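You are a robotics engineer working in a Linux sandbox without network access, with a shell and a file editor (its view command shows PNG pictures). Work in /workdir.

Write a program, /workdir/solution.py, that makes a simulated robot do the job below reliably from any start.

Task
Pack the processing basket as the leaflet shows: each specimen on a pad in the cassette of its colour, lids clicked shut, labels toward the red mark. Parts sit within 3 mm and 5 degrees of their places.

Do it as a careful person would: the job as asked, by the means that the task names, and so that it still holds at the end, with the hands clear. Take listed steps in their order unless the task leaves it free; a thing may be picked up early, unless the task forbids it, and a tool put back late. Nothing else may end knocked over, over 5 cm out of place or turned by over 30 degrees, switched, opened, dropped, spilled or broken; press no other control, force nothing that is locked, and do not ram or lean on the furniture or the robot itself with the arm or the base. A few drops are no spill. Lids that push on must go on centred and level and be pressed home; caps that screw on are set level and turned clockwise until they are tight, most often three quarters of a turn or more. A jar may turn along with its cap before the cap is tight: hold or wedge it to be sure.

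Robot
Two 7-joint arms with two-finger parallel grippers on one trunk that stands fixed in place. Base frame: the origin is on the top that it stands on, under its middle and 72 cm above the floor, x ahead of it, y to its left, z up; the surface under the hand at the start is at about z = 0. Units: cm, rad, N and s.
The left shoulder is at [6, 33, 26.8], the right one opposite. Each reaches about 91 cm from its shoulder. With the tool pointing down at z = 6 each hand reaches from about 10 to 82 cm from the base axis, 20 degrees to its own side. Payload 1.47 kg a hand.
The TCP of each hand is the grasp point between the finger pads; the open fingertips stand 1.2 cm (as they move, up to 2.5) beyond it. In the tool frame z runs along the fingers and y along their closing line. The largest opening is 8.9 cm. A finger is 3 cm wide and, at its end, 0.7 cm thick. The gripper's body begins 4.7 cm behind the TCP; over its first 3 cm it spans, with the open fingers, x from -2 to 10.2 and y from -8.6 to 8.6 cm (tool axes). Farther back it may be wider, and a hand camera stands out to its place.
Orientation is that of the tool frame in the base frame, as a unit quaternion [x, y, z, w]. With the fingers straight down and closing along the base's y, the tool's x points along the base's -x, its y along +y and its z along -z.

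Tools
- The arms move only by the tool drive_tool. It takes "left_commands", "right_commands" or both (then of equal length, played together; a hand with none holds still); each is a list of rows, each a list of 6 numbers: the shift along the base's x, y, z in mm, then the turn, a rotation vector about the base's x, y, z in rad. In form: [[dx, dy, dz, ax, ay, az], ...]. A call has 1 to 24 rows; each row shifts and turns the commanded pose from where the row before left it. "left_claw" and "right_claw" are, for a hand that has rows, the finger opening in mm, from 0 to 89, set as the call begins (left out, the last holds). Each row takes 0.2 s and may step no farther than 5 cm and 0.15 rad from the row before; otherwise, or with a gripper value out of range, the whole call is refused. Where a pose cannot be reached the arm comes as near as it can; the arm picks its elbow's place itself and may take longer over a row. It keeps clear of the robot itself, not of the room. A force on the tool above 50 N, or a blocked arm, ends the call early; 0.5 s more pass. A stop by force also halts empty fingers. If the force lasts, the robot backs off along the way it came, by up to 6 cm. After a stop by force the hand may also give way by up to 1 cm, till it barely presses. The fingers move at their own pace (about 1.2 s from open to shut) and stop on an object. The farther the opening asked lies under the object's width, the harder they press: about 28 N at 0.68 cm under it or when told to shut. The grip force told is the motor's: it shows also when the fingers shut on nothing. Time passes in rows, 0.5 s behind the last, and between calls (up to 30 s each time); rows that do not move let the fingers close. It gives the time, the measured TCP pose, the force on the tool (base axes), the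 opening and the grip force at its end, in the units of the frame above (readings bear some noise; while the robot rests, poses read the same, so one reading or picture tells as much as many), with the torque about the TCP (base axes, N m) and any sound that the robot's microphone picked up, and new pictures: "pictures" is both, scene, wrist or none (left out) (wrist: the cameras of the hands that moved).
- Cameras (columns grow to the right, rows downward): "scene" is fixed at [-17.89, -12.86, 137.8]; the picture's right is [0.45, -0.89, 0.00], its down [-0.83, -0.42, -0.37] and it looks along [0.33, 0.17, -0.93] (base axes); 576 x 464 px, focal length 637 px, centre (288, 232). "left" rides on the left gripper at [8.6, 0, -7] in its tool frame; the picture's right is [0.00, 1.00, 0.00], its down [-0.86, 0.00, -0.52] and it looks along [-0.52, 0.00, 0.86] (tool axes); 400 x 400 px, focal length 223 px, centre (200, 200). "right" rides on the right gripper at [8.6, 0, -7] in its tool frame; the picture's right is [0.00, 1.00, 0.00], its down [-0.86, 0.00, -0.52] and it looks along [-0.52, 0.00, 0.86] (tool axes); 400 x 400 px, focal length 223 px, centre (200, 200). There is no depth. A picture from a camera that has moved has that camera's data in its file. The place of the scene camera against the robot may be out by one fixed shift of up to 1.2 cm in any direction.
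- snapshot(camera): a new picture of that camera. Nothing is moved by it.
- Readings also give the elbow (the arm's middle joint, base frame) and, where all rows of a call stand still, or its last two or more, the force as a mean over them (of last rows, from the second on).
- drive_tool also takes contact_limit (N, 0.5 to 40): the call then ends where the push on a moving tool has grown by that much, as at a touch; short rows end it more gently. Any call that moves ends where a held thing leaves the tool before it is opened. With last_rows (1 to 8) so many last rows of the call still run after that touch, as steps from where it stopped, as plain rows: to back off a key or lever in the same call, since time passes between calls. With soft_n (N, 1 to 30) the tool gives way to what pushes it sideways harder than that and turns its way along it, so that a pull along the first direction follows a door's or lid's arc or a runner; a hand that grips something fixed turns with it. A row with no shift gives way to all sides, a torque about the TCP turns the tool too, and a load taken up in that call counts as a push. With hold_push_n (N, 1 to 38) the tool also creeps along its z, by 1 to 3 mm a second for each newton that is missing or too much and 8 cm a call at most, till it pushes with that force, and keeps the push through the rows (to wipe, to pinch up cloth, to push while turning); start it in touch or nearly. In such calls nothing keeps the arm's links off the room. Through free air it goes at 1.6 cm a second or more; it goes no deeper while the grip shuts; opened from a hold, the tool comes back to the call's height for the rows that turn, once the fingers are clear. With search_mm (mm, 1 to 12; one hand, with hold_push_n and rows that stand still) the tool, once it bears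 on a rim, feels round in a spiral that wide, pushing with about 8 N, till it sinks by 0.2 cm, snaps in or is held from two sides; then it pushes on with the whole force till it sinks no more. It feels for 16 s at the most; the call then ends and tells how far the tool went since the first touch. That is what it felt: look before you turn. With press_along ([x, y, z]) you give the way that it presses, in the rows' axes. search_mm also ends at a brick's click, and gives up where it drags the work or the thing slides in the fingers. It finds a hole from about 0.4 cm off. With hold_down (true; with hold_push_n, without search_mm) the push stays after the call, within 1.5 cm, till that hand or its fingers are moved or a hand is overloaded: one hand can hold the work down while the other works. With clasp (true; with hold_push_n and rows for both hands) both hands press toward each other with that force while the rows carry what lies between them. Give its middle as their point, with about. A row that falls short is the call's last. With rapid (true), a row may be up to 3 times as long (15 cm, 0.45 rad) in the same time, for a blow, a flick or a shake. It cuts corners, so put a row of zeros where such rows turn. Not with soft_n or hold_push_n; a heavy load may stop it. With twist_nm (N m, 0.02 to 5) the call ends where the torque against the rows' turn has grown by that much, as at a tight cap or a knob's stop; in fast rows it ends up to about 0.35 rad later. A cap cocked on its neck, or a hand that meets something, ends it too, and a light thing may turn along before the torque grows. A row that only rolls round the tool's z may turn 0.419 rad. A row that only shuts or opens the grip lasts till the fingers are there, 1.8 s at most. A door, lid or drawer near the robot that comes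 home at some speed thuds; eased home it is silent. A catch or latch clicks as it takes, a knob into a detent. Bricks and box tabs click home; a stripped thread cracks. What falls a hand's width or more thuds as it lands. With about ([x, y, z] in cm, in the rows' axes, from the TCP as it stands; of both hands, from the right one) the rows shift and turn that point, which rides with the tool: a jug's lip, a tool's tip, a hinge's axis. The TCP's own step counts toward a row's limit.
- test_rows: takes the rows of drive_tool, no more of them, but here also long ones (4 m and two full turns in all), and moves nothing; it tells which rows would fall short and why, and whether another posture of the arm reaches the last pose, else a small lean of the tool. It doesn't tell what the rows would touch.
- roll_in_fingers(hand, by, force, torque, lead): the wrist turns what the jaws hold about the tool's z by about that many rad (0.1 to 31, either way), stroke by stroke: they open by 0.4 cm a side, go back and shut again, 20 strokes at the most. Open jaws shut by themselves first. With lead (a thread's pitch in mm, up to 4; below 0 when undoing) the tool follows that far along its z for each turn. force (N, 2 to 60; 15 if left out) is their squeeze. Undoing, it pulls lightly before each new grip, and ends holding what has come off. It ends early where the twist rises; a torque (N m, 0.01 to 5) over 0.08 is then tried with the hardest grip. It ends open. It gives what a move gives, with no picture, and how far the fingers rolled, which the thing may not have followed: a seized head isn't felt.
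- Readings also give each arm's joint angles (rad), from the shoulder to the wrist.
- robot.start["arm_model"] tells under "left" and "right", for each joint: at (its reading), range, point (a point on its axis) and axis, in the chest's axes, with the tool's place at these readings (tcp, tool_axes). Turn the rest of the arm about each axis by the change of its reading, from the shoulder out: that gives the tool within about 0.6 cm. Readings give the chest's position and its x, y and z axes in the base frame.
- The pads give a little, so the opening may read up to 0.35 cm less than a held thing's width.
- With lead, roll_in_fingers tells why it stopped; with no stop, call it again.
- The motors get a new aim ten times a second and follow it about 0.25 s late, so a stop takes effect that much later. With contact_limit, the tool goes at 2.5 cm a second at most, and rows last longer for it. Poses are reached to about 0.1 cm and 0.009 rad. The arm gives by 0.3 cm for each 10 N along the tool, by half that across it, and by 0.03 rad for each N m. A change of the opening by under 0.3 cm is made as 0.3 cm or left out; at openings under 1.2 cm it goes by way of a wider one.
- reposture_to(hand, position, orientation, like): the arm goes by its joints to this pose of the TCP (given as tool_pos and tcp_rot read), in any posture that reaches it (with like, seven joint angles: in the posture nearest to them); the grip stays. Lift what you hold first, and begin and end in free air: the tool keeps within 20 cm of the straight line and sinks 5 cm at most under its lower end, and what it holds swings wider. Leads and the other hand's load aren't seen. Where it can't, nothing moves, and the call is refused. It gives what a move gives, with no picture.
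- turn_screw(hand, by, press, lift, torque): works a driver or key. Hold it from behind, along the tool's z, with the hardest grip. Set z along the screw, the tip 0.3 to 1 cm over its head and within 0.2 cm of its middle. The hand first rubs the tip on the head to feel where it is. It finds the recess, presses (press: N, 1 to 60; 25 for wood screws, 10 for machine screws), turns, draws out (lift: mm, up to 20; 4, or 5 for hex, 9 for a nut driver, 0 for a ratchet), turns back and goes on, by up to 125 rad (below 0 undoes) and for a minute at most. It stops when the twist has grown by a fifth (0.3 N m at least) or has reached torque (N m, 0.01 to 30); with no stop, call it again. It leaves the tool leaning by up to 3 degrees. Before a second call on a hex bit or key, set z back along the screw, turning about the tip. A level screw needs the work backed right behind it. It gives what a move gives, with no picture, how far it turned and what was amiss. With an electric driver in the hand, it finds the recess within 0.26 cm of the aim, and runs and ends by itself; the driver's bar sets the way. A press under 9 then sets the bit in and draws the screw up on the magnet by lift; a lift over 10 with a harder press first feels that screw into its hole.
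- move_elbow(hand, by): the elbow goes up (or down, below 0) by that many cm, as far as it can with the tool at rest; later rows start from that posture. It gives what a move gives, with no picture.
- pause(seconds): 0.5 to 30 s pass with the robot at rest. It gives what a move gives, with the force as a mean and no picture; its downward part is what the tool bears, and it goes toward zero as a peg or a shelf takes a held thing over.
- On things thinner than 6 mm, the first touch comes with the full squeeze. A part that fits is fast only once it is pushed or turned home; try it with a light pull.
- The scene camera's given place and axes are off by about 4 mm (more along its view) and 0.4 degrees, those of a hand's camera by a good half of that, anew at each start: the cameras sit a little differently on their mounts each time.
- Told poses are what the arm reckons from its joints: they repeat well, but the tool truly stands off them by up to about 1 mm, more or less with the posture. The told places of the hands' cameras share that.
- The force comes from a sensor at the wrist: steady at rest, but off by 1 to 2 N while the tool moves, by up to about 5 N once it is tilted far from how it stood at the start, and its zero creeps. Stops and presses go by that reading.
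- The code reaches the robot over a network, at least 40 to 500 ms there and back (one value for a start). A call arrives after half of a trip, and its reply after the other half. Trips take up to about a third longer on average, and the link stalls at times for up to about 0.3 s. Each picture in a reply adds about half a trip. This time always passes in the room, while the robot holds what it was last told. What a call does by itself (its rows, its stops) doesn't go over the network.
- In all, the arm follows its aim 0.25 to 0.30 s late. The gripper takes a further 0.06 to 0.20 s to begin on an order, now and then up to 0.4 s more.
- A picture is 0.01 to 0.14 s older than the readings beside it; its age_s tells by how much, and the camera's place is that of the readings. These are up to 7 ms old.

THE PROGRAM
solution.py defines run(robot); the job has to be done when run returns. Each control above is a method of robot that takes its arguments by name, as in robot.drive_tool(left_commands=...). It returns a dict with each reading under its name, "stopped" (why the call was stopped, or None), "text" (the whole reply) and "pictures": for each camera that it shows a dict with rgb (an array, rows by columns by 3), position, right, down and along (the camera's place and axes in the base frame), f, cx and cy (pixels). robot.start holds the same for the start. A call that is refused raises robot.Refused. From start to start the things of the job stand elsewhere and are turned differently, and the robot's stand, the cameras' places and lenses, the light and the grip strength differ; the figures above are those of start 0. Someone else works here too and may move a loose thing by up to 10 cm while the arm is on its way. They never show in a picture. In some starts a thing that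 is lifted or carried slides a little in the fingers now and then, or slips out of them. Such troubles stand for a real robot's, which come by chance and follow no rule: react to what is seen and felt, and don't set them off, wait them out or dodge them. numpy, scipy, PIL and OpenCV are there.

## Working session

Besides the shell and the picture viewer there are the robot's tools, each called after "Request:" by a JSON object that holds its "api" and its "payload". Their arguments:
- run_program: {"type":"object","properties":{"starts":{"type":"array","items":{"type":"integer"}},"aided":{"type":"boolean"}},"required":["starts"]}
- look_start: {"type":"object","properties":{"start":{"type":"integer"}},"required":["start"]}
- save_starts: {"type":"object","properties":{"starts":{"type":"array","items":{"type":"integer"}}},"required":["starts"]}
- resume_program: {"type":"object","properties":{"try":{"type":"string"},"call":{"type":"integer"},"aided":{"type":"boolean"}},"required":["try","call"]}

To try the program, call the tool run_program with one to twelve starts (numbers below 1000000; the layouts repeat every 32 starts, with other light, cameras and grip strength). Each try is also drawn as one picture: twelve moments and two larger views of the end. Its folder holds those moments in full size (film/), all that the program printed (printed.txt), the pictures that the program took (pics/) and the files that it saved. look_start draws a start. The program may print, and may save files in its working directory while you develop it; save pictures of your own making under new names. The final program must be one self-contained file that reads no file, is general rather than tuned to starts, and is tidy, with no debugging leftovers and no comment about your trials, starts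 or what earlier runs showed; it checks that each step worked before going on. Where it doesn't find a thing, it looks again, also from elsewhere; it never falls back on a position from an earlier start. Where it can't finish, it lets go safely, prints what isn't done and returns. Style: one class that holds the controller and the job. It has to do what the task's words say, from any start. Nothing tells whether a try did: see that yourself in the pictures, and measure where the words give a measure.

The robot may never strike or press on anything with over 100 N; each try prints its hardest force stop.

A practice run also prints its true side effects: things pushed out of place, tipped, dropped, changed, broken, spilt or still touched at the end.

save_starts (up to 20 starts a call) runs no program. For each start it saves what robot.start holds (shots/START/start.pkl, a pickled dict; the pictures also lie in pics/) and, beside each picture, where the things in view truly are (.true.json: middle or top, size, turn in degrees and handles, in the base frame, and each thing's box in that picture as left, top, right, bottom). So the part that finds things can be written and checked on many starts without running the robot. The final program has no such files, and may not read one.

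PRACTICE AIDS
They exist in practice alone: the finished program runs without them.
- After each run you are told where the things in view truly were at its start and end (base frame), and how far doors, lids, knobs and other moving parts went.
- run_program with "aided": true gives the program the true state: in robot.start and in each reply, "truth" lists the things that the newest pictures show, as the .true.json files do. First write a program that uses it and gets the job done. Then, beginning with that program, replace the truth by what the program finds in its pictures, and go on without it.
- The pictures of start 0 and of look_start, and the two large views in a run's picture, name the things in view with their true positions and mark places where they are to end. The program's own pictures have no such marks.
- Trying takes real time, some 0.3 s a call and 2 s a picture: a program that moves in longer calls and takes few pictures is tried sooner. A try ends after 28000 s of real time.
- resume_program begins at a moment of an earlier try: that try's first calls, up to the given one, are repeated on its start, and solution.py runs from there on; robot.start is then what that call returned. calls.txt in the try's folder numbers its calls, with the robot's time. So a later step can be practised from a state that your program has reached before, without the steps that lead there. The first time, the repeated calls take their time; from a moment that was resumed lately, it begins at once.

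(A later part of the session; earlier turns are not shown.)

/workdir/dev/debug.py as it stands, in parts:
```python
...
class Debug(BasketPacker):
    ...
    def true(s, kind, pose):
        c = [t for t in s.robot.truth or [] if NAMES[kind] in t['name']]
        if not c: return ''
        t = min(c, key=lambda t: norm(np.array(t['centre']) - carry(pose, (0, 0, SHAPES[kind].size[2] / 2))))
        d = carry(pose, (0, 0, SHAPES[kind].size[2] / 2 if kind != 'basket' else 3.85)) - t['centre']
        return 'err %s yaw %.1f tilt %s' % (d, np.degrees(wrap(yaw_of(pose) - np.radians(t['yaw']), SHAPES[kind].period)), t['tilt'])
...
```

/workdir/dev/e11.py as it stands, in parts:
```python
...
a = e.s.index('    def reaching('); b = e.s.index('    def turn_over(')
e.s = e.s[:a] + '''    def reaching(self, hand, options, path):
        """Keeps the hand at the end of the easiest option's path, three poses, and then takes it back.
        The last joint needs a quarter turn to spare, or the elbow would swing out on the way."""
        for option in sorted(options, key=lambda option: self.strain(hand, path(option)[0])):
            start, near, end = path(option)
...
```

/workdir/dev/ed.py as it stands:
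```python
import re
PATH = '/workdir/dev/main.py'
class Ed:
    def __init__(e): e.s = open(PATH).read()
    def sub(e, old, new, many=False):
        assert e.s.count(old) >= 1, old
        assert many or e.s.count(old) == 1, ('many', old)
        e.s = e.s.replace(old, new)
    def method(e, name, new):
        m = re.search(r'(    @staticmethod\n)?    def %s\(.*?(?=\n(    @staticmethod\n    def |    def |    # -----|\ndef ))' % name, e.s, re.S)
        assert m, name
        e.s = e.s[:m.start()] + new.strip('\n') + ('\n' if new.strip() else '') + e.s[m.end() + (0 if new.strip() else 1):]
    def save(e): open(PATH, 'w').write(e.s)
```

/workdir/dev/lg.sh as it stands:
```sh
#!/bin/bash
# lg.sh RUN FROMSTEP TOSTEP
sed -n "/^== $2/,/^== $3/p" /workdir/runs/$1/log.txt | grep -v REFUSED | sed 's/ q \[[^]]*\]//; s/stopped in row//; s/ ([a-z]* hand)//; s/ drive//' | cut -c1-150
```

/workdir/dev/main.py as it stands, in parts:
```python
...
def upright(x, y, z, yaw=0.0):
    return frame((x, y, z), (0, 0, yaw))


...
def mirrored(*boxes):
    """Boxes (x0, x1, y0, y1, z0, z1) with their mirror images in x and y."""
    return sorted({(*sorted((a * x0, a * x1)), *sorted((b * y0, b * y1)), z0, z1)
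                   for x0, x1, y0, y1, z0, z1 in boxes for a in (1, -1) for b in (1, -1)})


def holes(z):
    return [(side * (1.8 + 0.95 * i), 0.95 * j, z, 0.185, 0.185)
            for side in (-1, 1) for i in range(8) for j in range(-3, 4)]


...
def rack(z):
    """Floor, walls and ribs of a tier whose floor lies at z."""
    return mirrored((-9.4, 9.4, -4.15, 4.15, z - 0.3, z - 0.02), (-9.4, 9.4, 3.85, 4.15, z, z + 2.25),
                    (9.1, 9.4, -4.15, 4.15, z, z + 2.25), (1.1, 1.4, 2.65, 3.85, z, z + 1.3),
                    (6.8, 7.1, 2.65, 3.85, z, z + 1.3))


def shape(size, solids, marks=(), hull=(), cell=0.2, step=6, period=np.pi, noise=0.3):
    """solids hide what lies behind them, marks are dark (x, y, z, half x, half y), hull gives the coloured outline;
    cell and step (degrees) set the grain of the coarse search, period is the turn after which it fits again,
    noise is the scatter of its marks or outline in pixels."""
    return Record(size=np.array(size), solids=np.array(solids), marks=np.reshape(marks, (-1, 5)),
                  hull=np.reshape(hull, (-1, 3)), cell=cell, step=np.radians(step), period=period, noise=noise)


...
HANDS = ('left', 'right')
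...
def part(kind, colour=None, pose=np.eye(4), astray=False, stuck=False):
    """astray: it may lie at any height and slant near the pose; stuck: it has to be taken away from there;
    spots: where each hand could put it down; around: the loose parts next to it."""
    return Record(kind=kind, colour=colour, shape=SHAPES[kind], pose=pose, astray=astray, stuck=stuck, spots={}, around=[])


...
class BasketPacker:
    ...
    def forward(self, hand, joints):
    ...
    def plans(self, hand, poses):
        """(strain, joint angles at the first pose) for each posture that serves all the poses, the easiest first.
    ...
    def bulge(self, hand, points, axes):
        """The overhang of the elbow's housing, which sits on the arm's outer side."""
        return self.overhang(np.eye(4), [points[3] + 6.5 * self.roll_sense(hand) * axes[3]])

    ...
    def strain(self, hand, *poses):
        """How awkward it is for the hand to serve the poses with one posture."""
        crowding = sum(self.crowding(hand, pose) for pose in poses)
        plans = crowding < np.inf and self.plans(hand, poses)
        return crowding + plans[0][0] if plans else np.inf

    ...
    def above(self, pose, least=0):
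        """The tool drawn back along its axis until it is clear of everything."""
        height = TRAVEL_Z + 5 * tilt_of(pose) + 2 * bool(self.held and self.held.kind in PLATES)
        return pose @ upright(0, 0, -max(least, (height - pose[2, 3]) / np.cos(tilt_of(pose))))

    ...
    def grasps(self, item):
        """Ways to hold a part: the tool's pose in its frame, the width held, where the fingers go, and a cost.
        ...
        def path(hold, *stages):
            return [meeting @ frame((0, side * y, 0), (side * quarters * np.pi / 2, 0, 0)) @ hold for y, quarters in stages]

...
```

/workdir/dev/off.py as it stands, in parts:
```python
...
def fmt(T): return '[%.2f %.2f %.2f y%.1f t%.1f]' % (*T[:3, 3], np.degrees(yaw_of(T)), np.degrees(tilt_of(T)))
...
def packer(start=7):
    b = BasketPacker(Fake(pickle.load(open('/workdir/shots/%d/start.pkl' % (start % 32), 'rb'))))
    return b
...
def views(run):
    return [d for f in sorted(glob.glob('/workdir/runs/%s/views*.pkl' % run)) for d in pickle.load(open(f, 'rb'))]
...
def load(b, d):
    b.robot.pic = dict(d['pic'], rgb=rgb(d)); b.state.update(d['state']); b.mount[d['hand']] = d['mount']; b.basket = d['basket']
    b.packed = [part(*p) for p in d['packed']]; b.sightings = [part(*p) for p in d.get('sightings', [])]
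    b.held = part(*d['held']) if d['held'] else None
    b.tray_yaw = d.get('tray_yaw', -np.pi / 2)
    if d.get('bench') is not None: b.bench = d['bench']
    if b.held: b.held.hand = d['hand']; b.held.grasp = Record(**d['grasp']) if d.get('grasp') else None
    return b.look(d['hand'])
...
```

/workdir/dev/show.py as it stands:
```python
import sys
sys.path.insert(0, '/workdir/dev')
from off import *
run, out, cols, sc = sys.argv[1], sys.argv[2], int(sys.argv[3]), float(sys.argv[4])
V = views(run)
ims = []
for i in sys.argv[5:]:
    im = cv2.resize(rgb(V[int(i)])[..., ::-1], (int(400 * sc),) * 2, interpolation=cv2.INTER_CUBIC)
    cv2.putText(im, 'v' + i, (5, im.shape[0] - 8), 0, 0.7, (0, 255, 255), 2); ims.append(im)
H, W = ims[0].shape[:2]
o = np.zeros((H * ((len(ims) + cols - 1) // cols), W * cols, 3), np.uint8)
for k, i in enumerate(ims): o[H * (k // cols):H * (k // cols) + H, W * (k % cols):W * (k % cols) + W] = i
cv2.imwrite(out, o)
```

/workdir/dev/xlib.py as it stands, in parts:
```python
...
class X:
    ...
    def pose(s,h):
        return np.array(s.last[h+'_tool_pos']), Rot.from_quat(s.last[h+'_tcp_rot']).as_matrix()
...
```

```bash
cd /workdir && dev/lg.sh 028_start47 12:pad 13:pad | sed -n 5,70p; dev/lg.sh 028_start75 7:lid 8:lid | sed -n 5,32p
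```

```text
  v84 both [22.27 -16.75 1.05 y-94.7 t0.3] err [ 0.07 -0.05 -0.05] yaw 0.3 tilt 0 (88/88)
  #440 right t 659.0 [22.27, -16.69, 3.61] F [0.3, 0.5, 1.4] w 4.41 16.0   
  #443 repos right t 663.4 [26.47, -10.0, 16.48] F [0.3, 0.2, 1.9] w 3.92 0.1 thud stopped: the held thing left the tool 
* SETBACK #444 v85 12:pad the pad left the fingers
  v85 detect pad teal 9.7 ['[24.55 -13.05 1.10 y-100.7 t0.0]']
  v86 both [24.71 -13.28 0.39 y-101.8 t2.2] err [ 0.01 -0.09 -0.01] yaw 0.2 tilt 0 (88/88)
  v85 detect specimen blue 8.9 []
  v85 detect specimen orange 8.9 ['[29.99 -17.32 0.90 y-94.7 t0.0]']
  v86 both [30.04 -17.42 0.93 y-94.7 t0.0] err [ 0.04 -0.02 -0.02] yaw 0.3 tilt 0 (52/52)
  v85 detect lid None 10.1 []
  v85 detect cover None 16.4 []
*   around [('specimen', '[30.04 -17.42 0.93 y-94.7 t0.0]')] 0s
*   v86 examine 12:pad [26.49 -10.03 13.97 y-107.5 t0.7] -> [24.71 -13.28 0.40 y-101.8 t0.0]  err [ 0.01 -0.08  0.  ] yaw 0.2 tilt 0 6s
  #449 right t 670.2 [27.18, -14.45, 15.96] F [0.5, 0.6, 1.2] w 5.39 0.0   
  hover #451 12:pad right (0, 0) cost 0.0 [24.71 -13.28 13.00 y-11.8 t0.0] [ 0.8 -0.6 -0.   2.9 -0.   0.9 -2.1] 4s
  v88 both [24.77 -13.28 0.36 y-101.9 t1.9] err [ 0.08 -0.08 -0.04] yaw 0.1 tilt 0 (88/88)
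  #456 right t 679.1 [24.83, -13.26, 3.3] F [0.7, 0.1, 1.9] w 5.39 0.3   7: TOUCH 
  #457 right t 680.2 [24.8, -13.27, 3.3] F [0.3, 0.3, 1.5] w 5.39 0.0   2: TOUCH 
*   close_on failed #457 12:pad (88/88)
  v89 detect pad teal 9.7 ['[24.54 -13.04 1.10 y-100.7 t0.0]']
  v90 both [24.70 -13.27 0.43 y-101.8 t1.2] err [ 0.   -0.07  0.03] yaw 0.2 tilt 0 (88/88)
  v89 detect specimen blue 8.9 []
  v89 detect specimen orange 8.9 ['[29.99 -17.32 0.90 y-94.7 t0.0]']
  v90 both [30.01 -17.38 0.99 y-94.7 t0.1] err [0.01 0.02 0.04] yaw 0.3 tilt 0 (52/52)
  v89 detect lid None 10.1 []
  v89 detect cover None 16.4 []
*   around [('specimen', '[30.01 -17.38 0.99 y-94.7 t0.1]')] 0s
*   v90 examine 12:pad [24.77 -13.28 0.40 y-101.9 t0.0] -> [24.70 -13.27 0.40 y-101.8 t0.0]  err [ 0.   -0.07  0.  ] yaw 0.2 tilt 0 8s
  hover #464 12:pad right (0, 0) cost 0.0 [24.70 -13.27 13.00 y-11.8 t0.0] [ 0.8 -0.6 -0.   2.9 -0.   0.9 -2.1] 4s
  v92 both [24.74 -13.28 0.38 y-101.9 t1.8] err [ 0.04 -0.08 -0.02] yaw 0.1 tilt 0 (88/88)
  #469 right t 694.4 [24.74, -13.23, 3.29] F [0.3, 0.1, 2.4] w 5.39 0.1   6: TOUCH 
  #470 right t 695.5 [24.75, -13.24, 3.29] F [0.4, 0.2, 2.0] w 5.39 0.2   2: TOUCH 
  #471 right t 696.8 [24.72, -13.33, 3.48] F [0.1, -2.9, 7.5] w 4.0 2.4   
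  #472 right t 698.9 [24.71, -13.32, 3.48] F [0.5, 0.0, 1.1] w 5.39 0.1   
*   close_on failed #472 12:pad (88/88)
  v93 detect pad teal 9.7 ['[24.57 -13.04 1.10 y-100.7 t0.0]']
  v94 both [24.74 -13.28 0.31 y-101.9 t0.6] err [ 0.04 -0.08 -0.09] yaw 0.1 tilt 0 (88/88)
  v93 detect specimen blue 8.9 []
  v93 detect specimen orange 8.9 ['[30.02 -17.32 0.90 y-94.7 t0.0]']
  v94 both [30.10 -17.41 0.86 y-94.7 t0.1] err [ 0.1  -0.01 -0.09] yaw 0.3 tilt 0 (52/52)
  v93 detect lid None 10.1 []
  v93 detect cover None 16.4 []
*   around [('specimen', '[30.10 -17.41 0.86 y-94.7 t0.1]')] 0s
*   v94 examine 12:pad [24.74 -13.28 0.40 y-101.9 t0.0] -> [24.73 -13.28 0.40 y-101.8 t0.0]  err [ 0.03 -0.08  0.  ] yaw 0.2 tilt 0 8s
*   v95 spots 12:pad right 4 ['[40.88 2.84 0.00 y-49.7 t0.0]'] 12s
*   hover #481 12:pad right (0, 1) cost 4.0 [23.07 -12.93 13.00 y-11.8 t0.0] [ 0.9 -0.6 -0.   2.9 -0.   0.9 -2.1] 20s
  v97 both [24.76 -13.30 0.36 y-101.9 t1.7] err [ 0.07 -0.1  -0.04] yaw 0.1 tilt 0 (88/88)
  #486 right t 722.2 [23.12, -12.87, 3.3] F [0.3, 0.5, 1.9] w 5.39 0.0   6: TOUCH 
  #487 right t 723.4 [23.13, -12.88, 3.3] F [0.7, 0.8, 1.3] w 5.39 0.1   2: TOUCH 
*   close_on failed #487 12:pad (88/88)
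  v98 detect pad teal 9.7 ['[24.54 -13.06 1.10 y-100.7 t0.0]']
  v99 both [24.70 -13.29 0.44 y-101.8 t1.5] err [ 0.   -0.09  0.04] yaw 0.2 tilt 0 (88/88)
  v98 detect specimen blue 8.9 []
  v98 detect specimen orange 8.9 ['[29.99 -17.33 0.90 y-94.7 t0.0]']
  v99 both [30.01 -17.40 1.00 y-94.7 t0.1] err [0.01 0.   0.05] yaw 0.3 tilt 0 (52/52)
  v98 detect lid None 10.1 []
  v98 detect cover None 16.4 []
*   around [('specimen', '[30.01 -17.40 1.00 y-94.7 t0.1]')] 0s
*   v99 examine 12:pad [24.76 -13.30 0.40 y-101.9 t0.0] -> [24.70 -13.29 0.40 y-101.8 t0.0]  err [ 0.   -0.09  0.  ] yaw 0.2 tilt 0 8s
*   hover #494 12:pad right (0, -1) cost 4.0 [26.37 -13.64 13.00 y-11.8 t0.0] [ 0.8 -0.5 -0.   2.8 -0.   0.8 -2.2] 10s
  v101 both [24.71 -13.28 0.39 y-101.9 t1.7] err [ 0.01 -0.08 -0.01] yaw 0.1 tilt 0 (88/88)
  #499 right t 740.6 [26.4, -13.61, 3.24] F [0.9, 0.4, 1.1] w 5.39 0.0   7: TOUCH 
  #500 right t 741.7 [26.41, -13.61, 3.1] F [1.2, 0.7, 1.7] w 5.39 0.0   2: TOUCH 
  #501 right t 743.0 [26.4, -13.63, 3.13] F [0.9, 0.3, 1.3] w 3.92 0.3   
  #502 right t 744.3 [26.4, -13.63, 3.13] F [1.0, 0.5, 1.3] w 5.39 0.1   
*   close_on failed #502 12:pad (88/88)
  v46 inspect 7:lid True [37.77 -11.44 1.10 y-91.8 t0.0] err [-0.03 -0.04  0.  ] yaw 0.2 tilt 0 (60/60)
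  v47 both [37.76 -11.45 1.09 y-91.8 t0.2] err [-0.03 -0.05 -0.01] yaw 0.2 tilt 0 (120/120)
  #216 right t 316.9 [37.73, -11.41, 3.52] F [0.0, -0.1, 0.3] w 5.21 27.0   
  #219 repos right t 322.9 [27.4, -1.33, 12.94] F [-2.3, 1.4, -0.4] w 4.5 0.1  stopped: the held thing left the tool 
* SETBACK #220 v48 7:lid the lid left the fingers
  v48 detect lid None 10.1 ['[28.98 -1.27 1.10 y-16.9 t0.0]']
  v49 both [29.33 -1.48 0.02 y-17.5 t0.5] err [-0.07  0.02  0.02] yaw 0.5 tilt 0 (120/120)
  v49 both [29.71 -1.60 0.01 y-17.5 t0.6] err [ 0.31 -0.1   0.01] yaw 0.5 tilt 0 (108/120)
  v49 both [28.95 -1.36 0.02 y-17.4 t0.6] err [-0.45  0.14  0.02] yaw 0.6 tilt 0 (108/120)
  v49 both [28.89 -0.99 1.31 y-17.2 t7.6] err [-0.47  0.5   1.31] yaw 0.8 tilt 0 (71/120)
  v49 both [29.08 -1.55 0.53 y-17.6 t3.3] err [-0.31 -0.04  0.53] yaw 0.4 tilt 0 (91/120)
  v48 detect tier None 16.4 []
  v48 detect cassette blue 10.75 []
  v48 detect cassette orange 10.75 []
  v48 detect pad teal 9.7 []
  v48 detect specimen blue 8.9 []
  v48 detect specimen orange 8.9 []
  v48 detect cover None 16.4 []
  around [] 0s
*   v49 examine 7:lid [27.40 -1.38 10.52 y169.2 t0.3] -> [29.33 -1.48 0.00 y-17.4 t0.0]  err [-0.07  0.02  0.  ] yaw 0.6 tilt 0 9s
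  #225 right t 332.8 [28.61, -5.67, 15.98] F [0.1, -0.1, 0.0] w 6.17 0.1   
  hover #227 7:lid right (0, 0) cost 0.0 [29.33 -1.48 13.00 y72.6 t0.0] [ 0.8 -0.1  0.2  2.5  0.   0.8  2.8] 13s
  v51 both [29.32 -1.53 0.09 y-17.3 t0.6] err [-0.08 -0.02  0.09] yaw 0.7 tilt 0 (120/120)
  #232 right t 346.5 [29.32, -1.52, 2.65] F [-0.2, -0.2, 1.0] w 6.2 0.7   7: TOUCH 
  #233 right t 347.5 [29.34, -1.53, 2.66] F [-0.3, -0.2, 0.7] w 6.17 0.0   1: TOUCH 
  #234 right t 348.7 [29.41, -1.48, 2.92] F [-0.6, -0.9, 5.5] w 4.53 1.8   
  #235 right t 350.3 [29.41, -1.48, 2.94] F [0.2, -0.1, -0.4] w 6.2 0.0   
*   close_on failed #235 7:lid (120/120)
```

```bash
cd /workdir && python3 dev/show.py 028_start75 /tmp/a.png 3 1.2 49 50 51 && python3 dev/show.py 028_start47 /tmp/b.png 3 1.2 86 87 88 && python3 -c "
import cv2,numpy as np
cv2.imwrite('/tmp/c.png',np.vstack([cv2.imread('/tmp/a.png'),cv2.imread('/tmp/b.png')]))"; python3 - <<'EOF'
import json,glob
t=json.load(open(glob.glob('/workdir/shots/11/pics/*scene*.true.json')[0]))
t=t if isinstance(t,list) else t.get('things',t)
for x in t:
    if 'basket' in x['name'] or 'tray' in x['name']: print(x)
EOF
```

```text
{'name': 'processing basket', 'centre': [21.8, 6.6, 3.9], 'size': [19.8, 9.7, 7.7], 'yaw': 76.0, 'tilt': 0, 'foot_top_z': [0.0, 7.7], 'box': [165, 256, 274, 367]}
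{'name': 'basket cover', 'centre': [35.3, 30.9, 1.8], 'size': [18.8, 8.3, 2.8], 'yaw': -92.0, 'tilt': 0, 'foot_top_z': [0.4, 3.2], 'box': [132, 178, 225, 243]}
```

View /tmp/c.png

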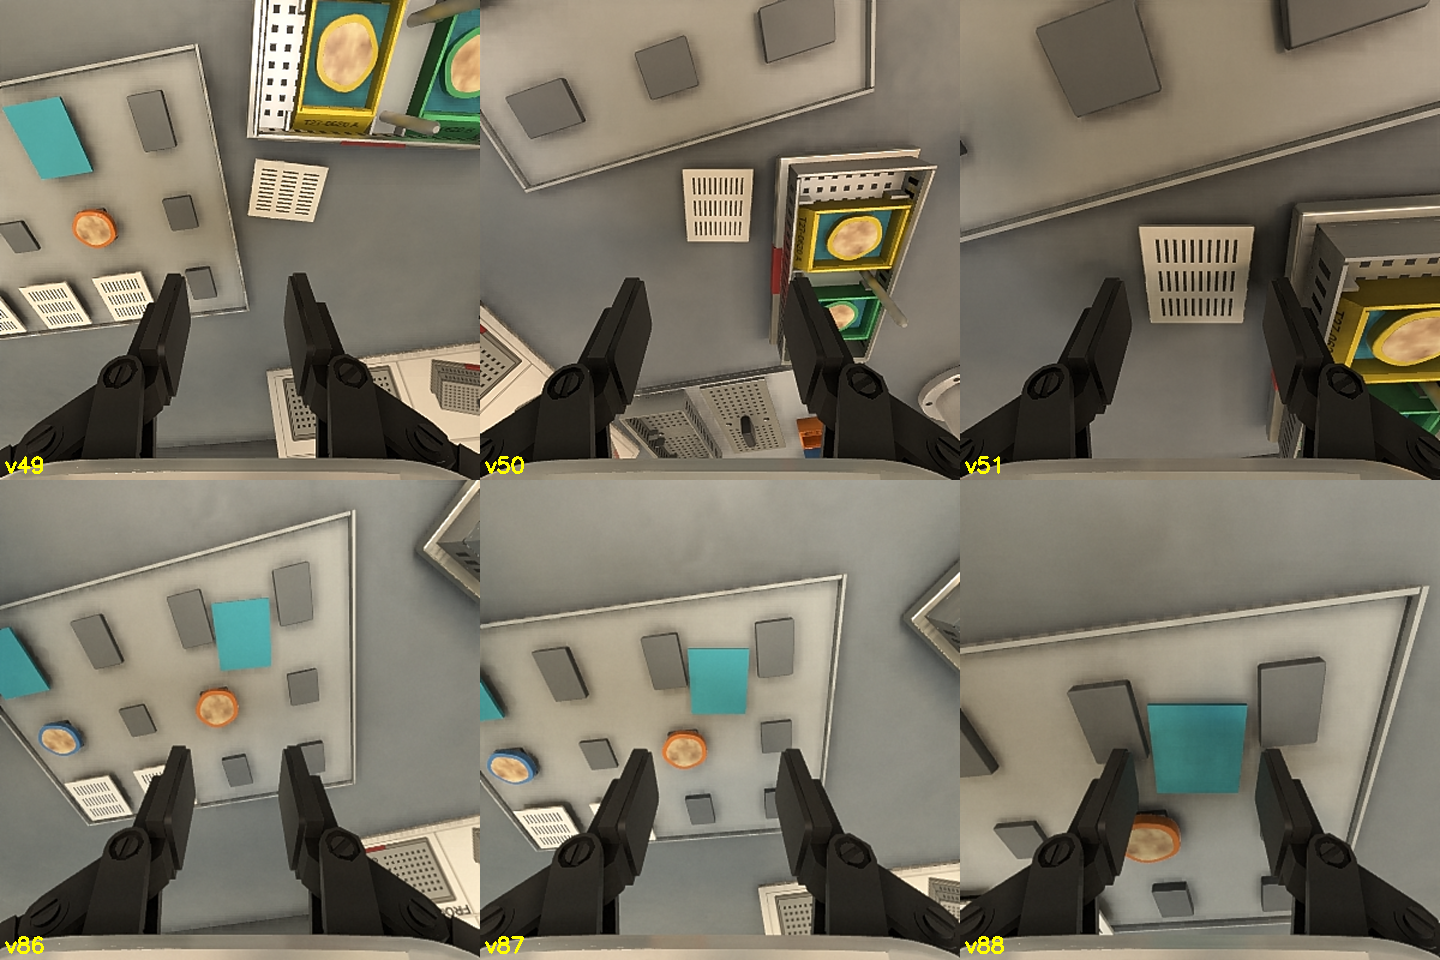

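```bash
cd /workdir/dev && cat > e16.py <<'EOF'
from ed import Ed
e = Ed()
e.sub('''    'basket': shape((18.8, 8.3, 4.0), rack(1.8) + mirrored((-0.35, 0.35, 2.35, 3.05, 1.8, 7.7)), holes(1.8),
                    cell=0.95 / 8, step=2),''', '''    'basket': shape((18.8, 8.3, 4.0),
                    rack(1.8) + mirrored((-0.35, 0.35, 2.35, 3.05, 1.8, 7.7), (-9.9, 9.9, -4.8, 4.8, 0, 0.6)),
                    holes(1.8), cell=0.95 / 8, step=2),''')
e.sub('''            return cost + grasp.cost + 3 * failed.count(grasp.spot) + 0.3 * (hand in self.parked), hand, grasp, later
''', '''            shunned = sum(3 * (spot == grasp.spot) + (spot[0] == grasp.spot[0]) for spot in failed)
            return cost + grasp.cost + shunned + 0.3 * (hand in self.parked), hand, grasp, later
''')
e.sub('''                strain = max(3 * abs(np.sin(joints[4] - 2.6 * wrist)) + 3 * max(0, 1.2 - joints[3])
                             + (abs(joints[6]) > 2.9) + self.bulge(hand, *self.forward(hand, joints)[1:]) / 3
                             for joints in postures)
''', '''                strain = max(3 * abs(np.sin(joints[4] - 2.6 * wrist)) + 3 * max(0, 1.2 - joints[3])
                             + 4 * (abs(joints[0]) > 2.9) + (abs(joints[6]) > 2.9)
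                             + self.bulge(hand, *self.forward(hand, joints)[1:]) / 3 for joints in postures)
''')
e.sub('''                problem, item.astray = setback, True
''', '''                problem, item.astray, item.stuck = setback, True, item.stuck or bool(self.held)
''')
e.save()
EOF
python3 e16.py && cd .. && python3 - <<'EOF'
import sys; sys.path.insert(0,'/workdir/dev')
from off import *
V=views('028_start45'); b=packer(45); v=load(b,V[16])
it=part('cassette','green',upright(21.59,22.66,0.4,np.radians(-96.2)))
tg=upright(4.1,0,1.8)
for g in b.grasps(it):
    if g.proper:
        for h in HANDS:
            lo=it.pose@g.pose; pl=b.basket@tg@g.pose
            print(h,fmt(lo),b.strain(h,lo),b.strain(h,lo,pl),[(round(s,1),j) for s,j in b.plans(h,[lo,pl])],[(round(s,1),j) for s,j in b.plans(h,[b.above(lo,7),lo,pl])])
EOF
grep -h " test " runs/02[78]_*/log.txt | sed 's/#[0-9]*//; s/short by.*//' | sort | uniq -c | sort -rn | head
```

```text
left [21.59 22.66 3.33 y-6.2 t0.0] 5.026957074332194 5.630763354925092 [(np.float64(1.4), array([-1.05, -0.32,  1.39,  2.79, -2.46, -0.51, -0.4 ])), (np.float64(6.6), array([ 2.23, -0.32, -1.39,  2.79,  2.46, -0.51,  1.35]))] [(np.float64(1.6), array([-0.27, -0.4 ,  0.66,  2.67, -2.81, -0.83,  0.01])), (np.float64(6.6), array([ 1.44, -0.4 , -0.66,  2.67,  2.81, -0.83,  0.94]))]
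right [21.59 22.66 3.33 y-6.2 t0.0] 7.308946238387923 7.925171333888171 [(np.float64(0.0), array([ 1.3 ,  0.61, -0.  ,  1.78,  0.  ,  0.75, -1.74]))] [(np.float64(0.0), array([ 1.3 ,  0.46, -0.  ,  1.72,  0.  ,  0.97, -1.74]))]
left [21.59 22.66 3.33 y173.8 t0.0] 2.185702423738716 4.0171687777039145 [(np.float64(2.8), array([-1.01, -0.12,  1.48,  2.73, -2.86, -0.43, -3.03])), (np.float64(2.8), array([-0.14, -1.05,  1.24,  3.14,  1.24,  1.05, -0.25])), (np.float64(6.6), array([ 2.23, -0.32, -1.39,  2.79,  2.46, -0.51, -1.79]))] [(np.float64(2.8), array([-0.13, -0.36,  0.56,  2.66, -2.88, -0.81, -3.03])), (np.float64(2.8), array([ 0.4 , -1.08,  0.23,  3.08,  0.22,  1.14,  0.3 ])), (np.float64(6.6), array([ 1.44, -0.4 , -0.66,  2.67,  2.81, -0.83, -2.2 ]))]
right [21.59 22.66 3.33 y173.8 t0.0] 7.544288877362155 8.041079571599914 [(np.float64(0.0), array([ 1.3 ,  0.61, -0.  ,  1.78, -0.  ,  0.75,  1.41]))] [(np.float64(0.0), array([ 1.3 ,  0.46, -0.  ,  1.72, -0.  ,  0.97,  1.41]))]
     36    test left hand would fall short: row 2 (row 2: joint 1, 7 at its end (1 is at the shoulder); 
      2    test right hand would fall short: row 1 (row 1: joint 5 at its end (1 is at the shoulder); 
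      2    test left hand would fall short: row 1 (row 1: joint 1 at its end (1 is at the shoulder); 
      1    test left hand would fall short: row 1 (row 1: joint 5 at its end (1 is at the shoulder); 
```

```bash
cd /workdir && cat dev/main.py dev/debug.py > solution.py && python3 -c "import solution" && rm -rf runs/01[0-9]_*/pics runs/02[0-6]_*/pics; df -h /workdir | tail -1
```

```text
/dev/vda        252G  4.1G   78G   5% /
```

Request:
{"api": "run_program", "payload": {"starts": [45,32,71,52,53,55,59,60,61,62,63,42], "aided": true}}

```text
start 45: the program ran to its end; ended at 1009 s after 669 calls; force stops 0; side effects: none; picture: runs/029_start45/film.png
truly, at the start (base frame, cm): processing basket middle [28.5, 6.8, 3.9], turned 177.0 degrees; upper tier middle [41.4, 30.0, 1.7], turned -79.0 degrees; large cassette middle [28.4, 42.3, 1.3], turned -79.0 degrees; biopsy pad middle [25.6, -14.3, 1.3], turned -83.0 degrees; inked specimen middle [35.4, -29.2, 1.3], turned -83.0 degrees; large cassette middle [21.6, 22.6, 1.3], turned -96.0 degrees; biopsy pad middle [26.7, -22.2, 1.3], turned -83.0 degrees; inked specimen middle [33.3, -13.3, 1.3], turned -83.0 degrees; large cassette middle [18.4, 39.9, 1.3], turned -79.0 degrees; biopsy pad middle [27.7, -30.2, 1.3], turned -83.0 degrees; inked specimen middle [36.5, -37.1, 1.3], turned -83.0 degrees; large cassette middle [20.2, 30.5, 1.3], turned -79.0 degrees; biopsy pad middle [28.7, -38.1, 1.3], turned -83.0 degrees; inked specimen middle [34.4, -21.2, 1.3], turned -83.0 degrees; basket cover middle [31.2, 28.1, 1.8], turned -79.0 degrees; cassette lid middle [41.6, -12.2, 1.4], turned -83.0 degrees
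truly, at the end (base frame, cm): processing basket middle [28.5, 6.8, 3.9], turned 177.0 degrees; upper tier middle [28.5, 6.9, 5.2], turned 177.0 degrees; basket cover middle [28.5, 6.9, 7.9], turned 178.0 degrees; cassette tray middle [30.3, 32.5, 0.5], turned -79.0 degrees; specimen tray middle [35.4, -25.1, 0.6], turned -83.0 degrees; towel middle [27.2, -70.1, 0.1], its own corners [[4.9, -57.0, 0.1], [8.5, -86.9, 0.2], [48.6, -82.6, 0.1], [44.9, -52.7, 0.1]], 100% lying open
The basket is packed.
['11:cassette of the cassette']
worst true: [('6:specimen', [-0.12, -0.14, -0.02, 0.0, 0.0]), ('14:specimen', [-0.03, -0.17, 0.08, 0.0, 0.0])]
calls 668 refused 1 views 116 real 2284

start 32: the program ran to its end; ended at 929 s after 620 calls; force stops 0; side effects: none; picture: runs/029_start32/film.png
truly, at the start (base frame, cm): processing basket middle [27.5, 13.2, 3.9], turned -102.0 degrees; upper tier middle [43.1, 37.8, 1.7], turned -91.0 degrees; large cassette middle [32.9, 52.4, 1.3], turned -91.0 degrees; biopsy pad middle [20.7, -3.9, 1.3], turned -91.0 degrees; inked specimen middle [28.2, -20.0, 1.3], turned -91.0 degrees; large cassette middle [22.3, 33.1, 1.3], turned -91.0 degrees; biopsy pad middle [20.5, -11.9, 1.3], turned -91.0 degrees; inked specimen middle [28.5, -4.0, 1.3], turned -91.0 degrees; large cassette middle [24.4, 53.0, 1.3], turned -168.0 degrees; biopsy pad middle [20.4, -19.9, 1.3], turned -91.0 degrees; inked specimen middle [28.1, -28.0, 1.3], turned -91.0 degrees; large cassette middle [22.5, 42.6, 1.3], turned -91.0 degrees; biopsy pad middle [20.3, -27.9, 1.3], turned -91.0 degrees; inked specimen middle [28.3, -12.0, 1.3], turned -91.0 degrees; basket cover middle [32.8, 37.9, 1.8], turned -91.0 degrees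; cassette lid middle [36.8, -4.1, 1.4], turned -91.0 degrees
truly, at the end (base frame, cm): processing basket middle [27.5, 13.3, 3.9], turned -102.0 degrees; upper tier middle [27.6, 13.3, 5.2], turned -102.0 degrees; basket cover middle [27.5, 13.3, 7.9], turned -102.0 degrees; cassette tray middle [32.8, 42.4, 0.5], turned -91.0 degrees; towel middle [14.1, -59.3, 0.1], its own corners [[-6.1, -43.1, 0.1], [-6.9, -73.2, 0.2], [33.4, -74.7, 0.1], [34.2, -44.6, 0.1]], 100% lying open; specimen tray middle [28.8, -16.0, 0.6], turned -91.0 degrees
The basket is packed.
worst true: [('14:specimen', [-0.07, 0.2, 0.08, 0.0, 0.0]), ('12:pad', [0.03, 0.22, 0.03, 0.0, 0.0])]
calls 619 refused 1 views 112 real 2050

start 71: the program ran to its end; ended at 914 s after 650 calls; force stops 0; side effects: none; picture: runs/029_start71/film.png
truly, at the start (base frame, cm): processing basket middle [23.6, 6.6, 3.9], turned -105.0 degrees; upper tier middle [42.6, 33.2, 1.7], turned -90.0 degrees; large cassette middle [32.2, 47.7, 1.3], turned -90.0 degrees; biopsy pad middle [20.9, -11.1, 1.3], turned -90.0 degrees; inked specimen middle [28.8, -27.0, 1.3], turned -90.0 degrees; large cassette middle [21.9, 28.2, 1.3], turned -90.0 degrees; biopsy pad middle [21.0, -19.1, 1.3], turned -90.0 degrees; inked specimen middle [28.7, -11.0, 1.3], turned -90.0 degrees; large cassette middle [21.9, 47.2, 1.3], turned -90.0 degrees; biopsy pad middle [21.0, -27.1, 1.3], turned -90.0 degrees; inked specimen middle [28.9, -35.0, 1.3], turned -90.0 degrees; large cassette middle [21.9, 37.7, 1.3], turned -90.0 degrees; biopsy pad middle [21.1, -35.1, 1.3], turned -90.0 degrees; inked specimen middle [28.8, -19.0, 1.3], turned -90.0 degrees; basket cover middle [32.3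, 33.2, 1.8], turned -90.0 degrees; cassette lid middle [37.0, -11.0, 1.4], turned -90.0 degrees
truly, at the end (base frame, cm): processing basket middle [23.6, 6.6, 3.9], turned -105.0 degrees; upper tier middle [23.6, 6.7, 5.2], turned -105.0 degrees; basket cover middle [23.6, 6.5, 7.9], turned -105.0 degrees; cassette tray middle [32.2, 37.7, 0.5], turned -90.0 degrees; specimen tray middle [29.3, -23.0, 0.6], turned -90.0 degrees; towel middle [15.6, -66.6, 0.1], its own corners [[-5.0, -50.9, 0.1], [-5.1, -81.0, 0.2], [35.2, -81.6, 0.1], [35.3, -51.5, 0.1]], 100% lying open
The basket is packed.
worst true: [('14:specimen', [-0.13, 0.08, 0.08, 0.0, 0.0]), ('15:specimen', [-0.06, 0.12, 0.08, 0.0, 0.0])]
calls 650 refused 0 views 119 real 2037

start 52: the program ran to its end; ended at 912 s after 630 calls; force stops 0; side effects: none; picture: runs/029_start52/film.png
truly, at the start (base frame, cm): processing basket middle [31.5, 5.2, 3.9], turned -143.0 degrees; upper tier middle [46.0, 30.2, 1.7], turned -90.0 degrees; large cassette middle [35.7, 44.7, 1.3], turned -90.0 degrees; biopsy pad middle [24.4, -15.8, 1.3], turned -90.0 degrees; inked specimen middle [32.1, -31.8, 1.3], turned -90.0 degrees; large cassette middle [25.3, 25.3, 1.3], turned -90.0 degrees; biopsy pad middle [24.4, -23.8, 1.3], turned -90.0 degrees; inked specimen middle [32.2, -15.8, 1.3], turned -90.0 degrees; large cassette middle [25.4, 44.3, 1.3], turned -90.0 degrees; biopsy pad middle [24.3, -31.8, 1.3], turned -90.0 degrees; inked specimen middle [32.1, -39.8, 1.3], turned -90.0 degrees; large cassette middle [26.3, 33.6, 1.3], turned 1.0 degrees; biopsy pad middle [24.3, -39.8, 1.3], turned -90.0 degrees; inked specimen middle [32.2, -23.8, 1.3], turned -90.0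 degrees; basket cover middle [35.7, 30.2, 1.8], turned -90.0 degrees; cassette lid middle [40.5, -15.9, 1.4], turned -90.0 degrees
truly, at the end (base frame, cm): processing basket middle [37.7, 0.5, 3.9], turned -121.0 degrees; upper tier middle [37.7, 0.5, 5.2], turned -121.0 degrees; basket cover middle [37.7, 0.5, 7.9], turned -121.0 degrees; cassette tray middle [35.6, 34.7, 0.5], turned -90.0 degrees; specimen tray middle [32.7, -27.8, 0.6], turned -90.0 degrees; towel middle [18.5, -71.2, 0.1], its own corners [[-1.9, -55.3, 0.1], [-2.3, -85.4, 0.2], [37.9, -86.5, 0.1], [38.4, -56.4, 0.1]], 100% lying open
The basket is packed.
worst true: [('13:pad', [0.19, 0.18, 0.03, 0.0, 0.0]), ('11:cassette', [0.1, 0.19, 0.05, 1.0, 0.0])]
calls 630 refused 0 views 117 real 2019

start 53: the program ran to its end; ended at 884 s after 640 calls; force stops 0; side effects: none; picture: runs/029_start53/film.png
truly, at the start (base frame, cm): processing basket middle [32.1, -8.1, 3.9], turned -23.0 degrees; upper tier middle [48.8, 16.0, 1.7], turned -99.0 degrees; large cassette middle [39.8, 27.7, 1.3], turned -97.0 degrees; biopsy pad middle [21.1, -28.6, 1.3], turned -97.0 degrees; inked specimen middle [26.9, -45.5, 1.3], turned -97.0 degrees; large cassette middle [27.2, 9.6, 1.3], turned -97.0 degrees; biopsy pad middle [20.2, -36.6, 1.3], turned -97.0 degrees; inked specimen middle [28.9, -29.6, 1.3], turned -97.0 degrees; large cassette middle [29.5, 28.5, 1.3], turned -97.0 degrees; biopsy pad middle [19.2, -44.5, 1.3], turned -97.0 degrees; inked specimen middle [26.0, -53.4, 1.3], turned -97.0 degrees; large cassette middle [28.3, 19.0, 1.3], turned -97.0 degrees; biopsy pad middle [18.2, -52.4, 1.3], turned -97.0 degrees; inked specimen middle [27.9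, -37.5, 1.3], turned -97.0 degrees; basket cover middle [38.1, 13.3, 1.8], turned -97.0 degrees; cassette lid middle [37.1, -30.6, 1.4], turned -97.0 degrees
truly, at the end (base frame, cm): processing basket middle [32.1, -8.1, 3.9], turned -23.0 degrees; upper tier middle [32.1, -8.2, 5.2], turned 157.0 degrees; basket cover middle [32.2, -8.1, 7.9], turned 157.0 degrees; specimen tray middle [27.9, -41.5, 0.6], turned -97.0 degrees; cassette tray middle [38.5, 17.8, 0.5], turned -97.0 degrees
The basket is packed.
worst true: [('16:lid', [0.15, -0.05, 0.2, 0.0, 0.0]), ('13:pad', [-0.04, -0.23, 0.03, 0.0, 0.0])]
calls 640 refused 0 views 114 real 1970

start 55: the program ran to its end; ended at 949 s after 645 calls; force stops 0; side effects: none; picture: runs/029_start55/film.png
truly, at the start (base frame, cm): processing basket middle [31.0, 4.9, 3.9], turned 87.0 degrees; upper tier middle [48.7, 27.7, 1.7], turned -97.0 degrees; large cassette middle [45.8, 43.1, 1.3], turned -4.0 degrees; biopsy pad middle [21.6, -11.6, 1.3], turned -94.0 degrees; inked specimen middle [28.2, -28.2, 1.3], turned -94.0 degrees; large cassette middle [27.5, 25.2, 1.3], turned -97.0 degrees; biopsy pad middle [21.0, -19.6, 1.3], turned -94.0 degrees; inked specimen middle [29.4, -12.2, 1.3], turned -94.0 degrees; large cassette middle [29.8, 44.0, 1.3], turned -97.0 degrees; biopsy pad middle [20.4, -27.6, 1.3], turned -94.0 degrees; inked specimen middle [27.6, -36.1, 1.3], turned -94.0 degrees; large cassette middle [28.7, 34.6, 1.3], turned -97.0 degrees; biopsy pad middle [19.8, -35.5, 1.3], turned -94.0 degrees; inked specimen middle [28.8, -20.2, 1.3], turned -94.0 degrees; basket cover middle [38.5, 28.9, 1.8], turned -97.0 degrees; cassette lid middle [37.6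, -12.8, 1.4], turned -94.0 degrees
truly, at the end (base frame, cm): processing basket middle [31.0, 5.0, 3.9], turned 87.0 degrees; upper tier middle [31.0, 5.0, 5.2], turned -93.0 degrees; basket cover middle [31.0, 4.9, 7.9], turned -93.0 degrees; cassette tray middle [38.9, 33.4, 0.5], turned -97.0 degrees; specimen tray middle [29.0, -24.2, 0.6], turned -94.0 degrees; towel middle [10.0, -65.9, 0.1], its own corners [[-8.5, -47.8, 0.1], [-12.3, -77.6, 0.2], [27.6, -83.3, 0.1], [31.4, -53.4, 0.1]], 100% lying open
The basket is packed.
worst true: [('15:specimen', [0.17, -0.03, 0.08, 0.0, 0.0]), ('4:pad', [0.08, -0.13, 0.03, -1.0, 0.0])]
calls 643 refused 2 views 116 real 2090

start 59: the program ran to its end; ended at 935 s after 654 calls; force stops 0; side effects: none; picture: runs/029_start59/film.png
truly, at the start (base frame, cm): processing basket middle [31.8, 6.2, 3.9], turned -162.0 degrees; upper tier middle [42.7, 28.4, 1.7], turned -87.0 degrees; large cassette middle [31.5, 42.3, 1.3], turned -87.0 degrees; biopsy pad middle [23.3, -14.3, 1.3], turned -87.0 degrees; inked specimen middle [32.0, -29.8, 1.3], turned -87.0 degrees; large cassette middle [22.4, 22.2, 1.3], turned -87.0 degrees; biopsy pad middle [23.8, -22.2, 1.3], turned -87.0 degrees; inked specimen middle [31.1, -13.8, 1.3], turned -87.0 degrees; large cassette middle [21.3, 41.2, 1.3], turned -87.0 degrees; biopsy pad middle [24.2, -30.2, 1.3], turned -87.0 degrees; inked specimen middle [32.5, -37.8, 1.3], turned -87.0 degrees; large cassette middle [23.0, 33.1, 1.3], turned -164.0 degrees; biopsy pad middle [24.7, -38.2, 1.3], turned -87.0 degrees; inked specimen middle [31.6, -21.8, 1.3], turned -87.0 degrees; basket cover middle [32.5, 27.8, 1.8], turned -87.0 degrees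; cassette lid middle [39.4, -13.3, 1.4], turned -87.0 degrees
truly, at the end (base frame, cm): processing basket middle [31.8, 6.2, 3.9], turned -162.0 degrees; upper tier middle [31.9, 6.3, 5.2], turned -162.0 degrees; basket cover middle [31.8, 6.2, 7.9], turned -161.0 degrees; cassette tray middle [32.1, 32.3, 0.5], turned -87.0 degrees; specimen tray middle [32.3, -25.7, 0.6], turned -87.0 degrees; towel middle [21.1, -70.5, 0.1], its own corners [[-0.2, -55.9, 0.1], [1.2, -86.0, 0.2], [41.5, -84.5, 0.1], [40.0, -54.4, 0.1]], 100% lying open
The basket is packed.
['13:pad left the fingers']
worst true: [('13:pad', [-0.06, 0.14, 0.03, 1.0, 180.0]), ('14:specimen', [0.05, 0.14, 0.08, 0.0, 0.0])]
calls 654 refused 0 views 117 real 2066

start 60: the program ran to its end; ended at 1388 s after 915 calls; force stops 0; side effects: none; picture: runs/029_start60/film.png
truly, at the start (base frame, cm): processing basket middle [24.5, -0.8, 3.9], turned -91.0 degrees; upper tier middle [43.8, 26.0, 1.7], turned -90.0 degrees; large cassette middle [33.3, 40.4, 1.3], turned -90.0 degrees; biopsy pad middle [21.7, -16.9, 1.3], turned -91.0 degrees; inked specimen middle [29.2, -33.0, 1.3], turned -91.0 degrees; large cassette middle [23.1, 20.9, 1.3], turned -90.0 degrees; biopsy pad middle [21.6, -24.9, 1.3], turned -91.0 degrees; inked specimen middle [29.5, -17.0, 1.3], turned -91.0 degrees; large cassette middle [23.0, 39.9, 1.3], turned -90.0 degrees; biopsy pad middle [21.4, -32.9, 1.3], turned -91.0 degrees; inked specimen middle [29.1, -41.0, 1.3], turned -91.0 degrees; large cassette middle [23.0, 30.4, 1.3], turned -90.0 degrees; inked specimen middle [29.4, -25.0, 1.3], turned -91.0 degrees; basket cover middle [33.5, 25.9, 1.8], turned -90.0 degrees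; cassette lid middle [37.8, -17.2, 1.4], turned -91.0 degrees; cassette lid middle [37.7, -25.2, 1.4], turned -91.0 degrees
truly, at the end (base frame, cm): processing basket middle [24.5, -0.8, 3.9], turned -91.0 degrees; upper tier middle [24.6, -0.8, 5.2], turned -91.0 degrees; basket cover middle [24.6, -0.8, 7.9], turned 89.0 degrees; cassette tray middle [33.3, 30.4, 0.5], turned -90.0 degrees; specimen tray middle [29.8, -29.0, 0.6], turned -91.0 degrees; towel middle [15.1, -72.3, 0.1], its own corners [[-5.1, -56.1, 0.1], [-5.8, -86.2, 0.2], [34.4, -87.8, 0.1], [35.2, -57.7, 0.1]], 100% lying open
The basket is packed.
['3:pad left the fingers', '10:cassette left the fingers', '11:cassette left the fingers', '12:pad left the fingers', '12:pad does not sit']
worst true: [('3:pad', [-0.01, 0.08, 0.03, 1.0, 180.0]), ('14:specimen', [-0.02, 0.28, 0.08, 0.0, 0.0])]
calls 913 refused 2 views 166 real 3014

start 61: the program ran to its end; ended at 1129 s after 633 calls; force stops 0; side effects: none; picture: runs/029_start61/film.png
truly, at the start (base frame, cm): processing basket middle [23.7, 2.2, 3.9], turned 113.0 degrees; upper tier middle [44.7, 26.8, 1.7], turned -87.0 degrees; large cassette middle [33.4, 40.7, 1.3], turned -87.0 degrees; biopsy pad middle [25.8, -15.3, 1.3], turned -86.0 degrees; inked specimen middle [34.7, -30.8, 1.3], turned -86.0 degrees; large cassette middle [24.3, 20.6, 1.3], turned -87.0 degrees; biopsy pad middle [26.3, -23.3, 1.3], turned -86.0 degrees; inked specimen middle [33.6, -14.8, 1.3], turned -86.0 degrees; large cassette middle [23.2, 39.5, 1.3], turned -87.0 degrees; biopsy pad middle [26.9, -31.3, 1.3], turned -86.0 degrees; inked specimen middle [35.2, -38.8, 1.3], turned -86.0 degrees; large cassette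 middle [23.8, 28.7, 1.3], turned 128.0 degrees; biopsy pad middle [27.4, -39.3, 1.3], turned -86.0 degrees; inked specimen middle [34.1, -22.8, 1.3], turned -86.0 degrees; basket cover middle [34.4, 26.2, 1.8], turned -87.0 degrees; cassette lid middle [41.9, -14.3, 1.4], turned -86.0 degrees
truly, at the end (base frame, cm): processing basket middle [23.7, 2.2, 3.9], turned 113.0 degrees; upper tier middle [23.7, 2.3, 5.2], turned -68.0 degrees; basket cover middle [23.7, 2.2, 7.9], turned -68.0 degrees; cassette tray middle [34.0, 30.7, 0.5], turned -87.0 degrees; specimen tray middle [34.9, -26.7, 0.6], turned -86.0 degrees; towel middle [23.9, -71.1, 0.1], its own corners [[2.4, -56.7, 0.1], [4.2, -86.7, 0.2], [44.4, -84.9, 0.1], [42.7, -54.8, 0.1]], 100% lying open
The basket is packed.
['10:cassette left the fingers']
worst true: [('15:specimen', [0.17, -0.07, 0.08, -0.0, 0.0]), ('3:pad', [0.08, -0.14, 0.03, 0.0, 0.0])]
calls 633 refused 0 views 118 real 2439

start 62: the program ran to its end; ended at 919 s after 598 calls; force stops 0; side effects: none; picture: runs/029_start62/film.png
truly, at the start (base frame, cm): processing basket middle [25.4, 7.3, 3.9], turned -115.0 degrees; upper tier middle [44.8, 30.6, 1.7], turned -92.0 degrees; biopsy pad middle [23.2, -10.3, 1.3], turned -91.0 degrees; inked specimen middle [30.6, -26.4, 1.3], turned -91.0 degrees; large cassette middle [23.9, 26.4, 1.3], turned -92.0 degrees; biopsy pad middle [23.0, -18.3, 1.3], turned -91.0 degrees; inked specimen middle [31.0, -10.4, 1.3], turned -91.0 degrees; large cassette middle [24.6, 45.3, 1.3], turned -92.0 degrees; biopsy pad middle [22.8, -26.3, 1.3], turned -91.0 degrees; inked specimen middle [30.5, -34.4, 1.3], turned -91.0 degrees; large cassette middle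 [24.3, 35.8, 1.3], turned -92.0 degrees; biopsy pad middle [22.7, -34.3, 1.3], turned -91.0 degrees; inked specimen middle [30.8, -18.4, 1.3], turned -91.0 degrees; basket cover middle [34.5, 31.0, 1.8], turned -92.0 degrees; cassette lid middle [39.3, -10.6, 1.4], turned -91.0 degrees; cassette lid middle [39.1, -18.6, 1.4], turned -91.0 degrees
truly, at the end (base frame, cm): processing basket middle [25.4, 7.3, 3.9], turned -115.0 degrees; upper tier middle [25.5, 7.4, 5.2], turned -115.0 degrees; basket cover middle [25.5, 7.3, 7.9], turned -115.0 degrees; cassette tray middle [34.6, 35.5, 0.5], turned -92.0 degrees; specimen tray middle [31.2, -22.4, 0.6], turned -91.0 degrees; towel middle [16.4, -65.6, 0.1], its own corners [[-3.7, -49.4, 0.1], [-4.6, -79.5, 0.2], [35.6, -81.2, 0.1], [36.5, -51.1, 0.1]], 100% lying open
The basket is packed.
worst true: [('14:specimen', [0.05, 0.22, 0.08, -0.0, 0.0]), ('7:lid', [-0.18, 0.0, 0.1, 0.0, 0.0])]
calls 598 refused 0 views 112 real 2037

start 63: the program ran to its end; ended at 1201 s after 754 calls; force stops 0; side effects: none; picture: runs/029_start63/film.png
truly, at the start (base frame, cm): processing basket middle [31.0, -4.5, 3.9], turned 122.0 degrees; upper tier middle [47.7, 19.7, 1.7], turned -98.0 degrees; large cassette middle [39.4, 35.5, 1.3], turned -98.0 degrees; biopsy pad middle [21.8, -20.8, 1.3], turned -97.0 degrees; inked specimen middle [27.7, -37.6, 1.3], turned -97.0 degrees; large cassette middle [26.5, 17.5, 1.3], turned -98.0 degrees; biopsy pad middle [20.9, -28.8, 1.3], turned -97.0 degrees; inked specimen middle [29.6, -21.7, 1.3], turned -97.0 degrees; large cassette middle [29.1, 36.4, 1.3], turned -98.0 degrees; biopsy pad middle [20.0, -36.7, 1.3], turned -97.0 degrees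; inked specimen middle [26.8, -45.6, 1.3], turned -97.0 degrees; large cassette middle [27.8, 27.0, 1.3], turned -98.0 degrees; biopsy pad middle [19.1, -44.7, 1.3], turned -97.0 degrees; inked specimen middle [28.7, -29.7, 1.3], turned -97.0 degrees; basket cover middle [37.5, 21.1, 1.8], turned -98.0 degrees; cassette lid middle [37.8, -22.7, 1.4], turned -97.0 degrees
truly, at the end (base frame, cm): processing basket middle [31.0, -4.5, 3.9], turned 122.0 degrees; upper tier middle [31.1, -4.4, 5.2], turned -58.0 degrees; basket cover middle [31.0, -4.4, 7.9], turned -59.0 degrees; specimen tray middle [28.7, -33.7, 0.6], turned -97.0 degrees; cassette tray middle [38.0, 25.5, 0.5], turned -98.0 degrees
The basket is packed.
['3:pad left the fingers', '4:pad left the fingers', '13:pad left the fingers', '17:lid left the fingers']
worst true: [('3:pad', [-0.08, -0.16, 0.03, 0.0, 180.0]), ('4:pad', [-0.01, -0.14, 0.03, 0.0, 180.0])]
calls 754 refused 0 views 138 real 2516

start 42: the program ran to its end; ended at 947 s after 631 calls; force stops 0; side effects: none; picture: runs/029_start42/film.png
truly, at the start (base frame, cm): processing basket middle [29.3, 0.5, 3.9], turned 133.0 degrees; upper tier middle [43.6, 23.3, 1.7], turned -91.0 degrees; large cassette middle [33.4, 38.0, 1.3], turned -91.0 degrees; biopsy pad middle [21.2, -18.1, 1.3], turned -90.0 degrees; inked specimen middle [29.0, -34.1, 1.3], turned -90.0 degrees; large cassette middle [22.9, 18.7, 1.3], turned -91.0 degrees; biopsy pad middle [21.2, -26.1, 1.3], turned -90.0 degrees; inked specimen middle [29.0, -18.1, 1.3], turned -90.0 degrees; large cassette middle [23.1, 37.7, 1.3], turned -91.0 degrees; biopsy pad middle [21.2, -34.1, 1.3], turned -90.0 degrees; inked specimen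 middle [28.9, -42.1, 1.3], turned -90.0 degrees; large cassette middle [23.0, 28.2, 1.3], turned -91.0 degrees; biopsy pad middle [21.1, -42.1, 1.3], turned -90.0 degrees; inked specimen middle [29.0, -26.1, 1.3], turned -90.0 degrees; basket cover middle [33.3, 23.5, 1.8], turned -91.0 degrees; cassette lid middle [37.3, -18.1, 1.4], turned -90.0 degrees
truly, at the end (base frame, cm): processing basket middle [29.3, 0.5, 3.9], turned 133.0 degrees; upper tier middle [29.4, 0.5, 5.2], turned -47.0 degrees; basket cover middle [29.3, 0.5, 7.9], turned -47.0 degrees; specimen tray middle [29.5, -30.1, 0.6], turned -90.0 degrees; cassette tray middle [33.3, 28.0, 0.5], turned -91.0 degrees; towel middle [14.8, -73.7, 0.1], its own corners [[-5.4, -57.6, 0.1], [-6.1, -87.7, 0.2], [34.2, -89.2, 0.1], [34.9, -59.1, 0.1]], 100% lying open
The basket is packed.
worst true: [('17:lid', [-0.09, -0.01, 0.2, 0.0, 0.0]), ('15:specimen', [-0.03, 0.2, 0.08, 0.0, 0.0])]
calls 630 refused 1 views 112 real 2085
```

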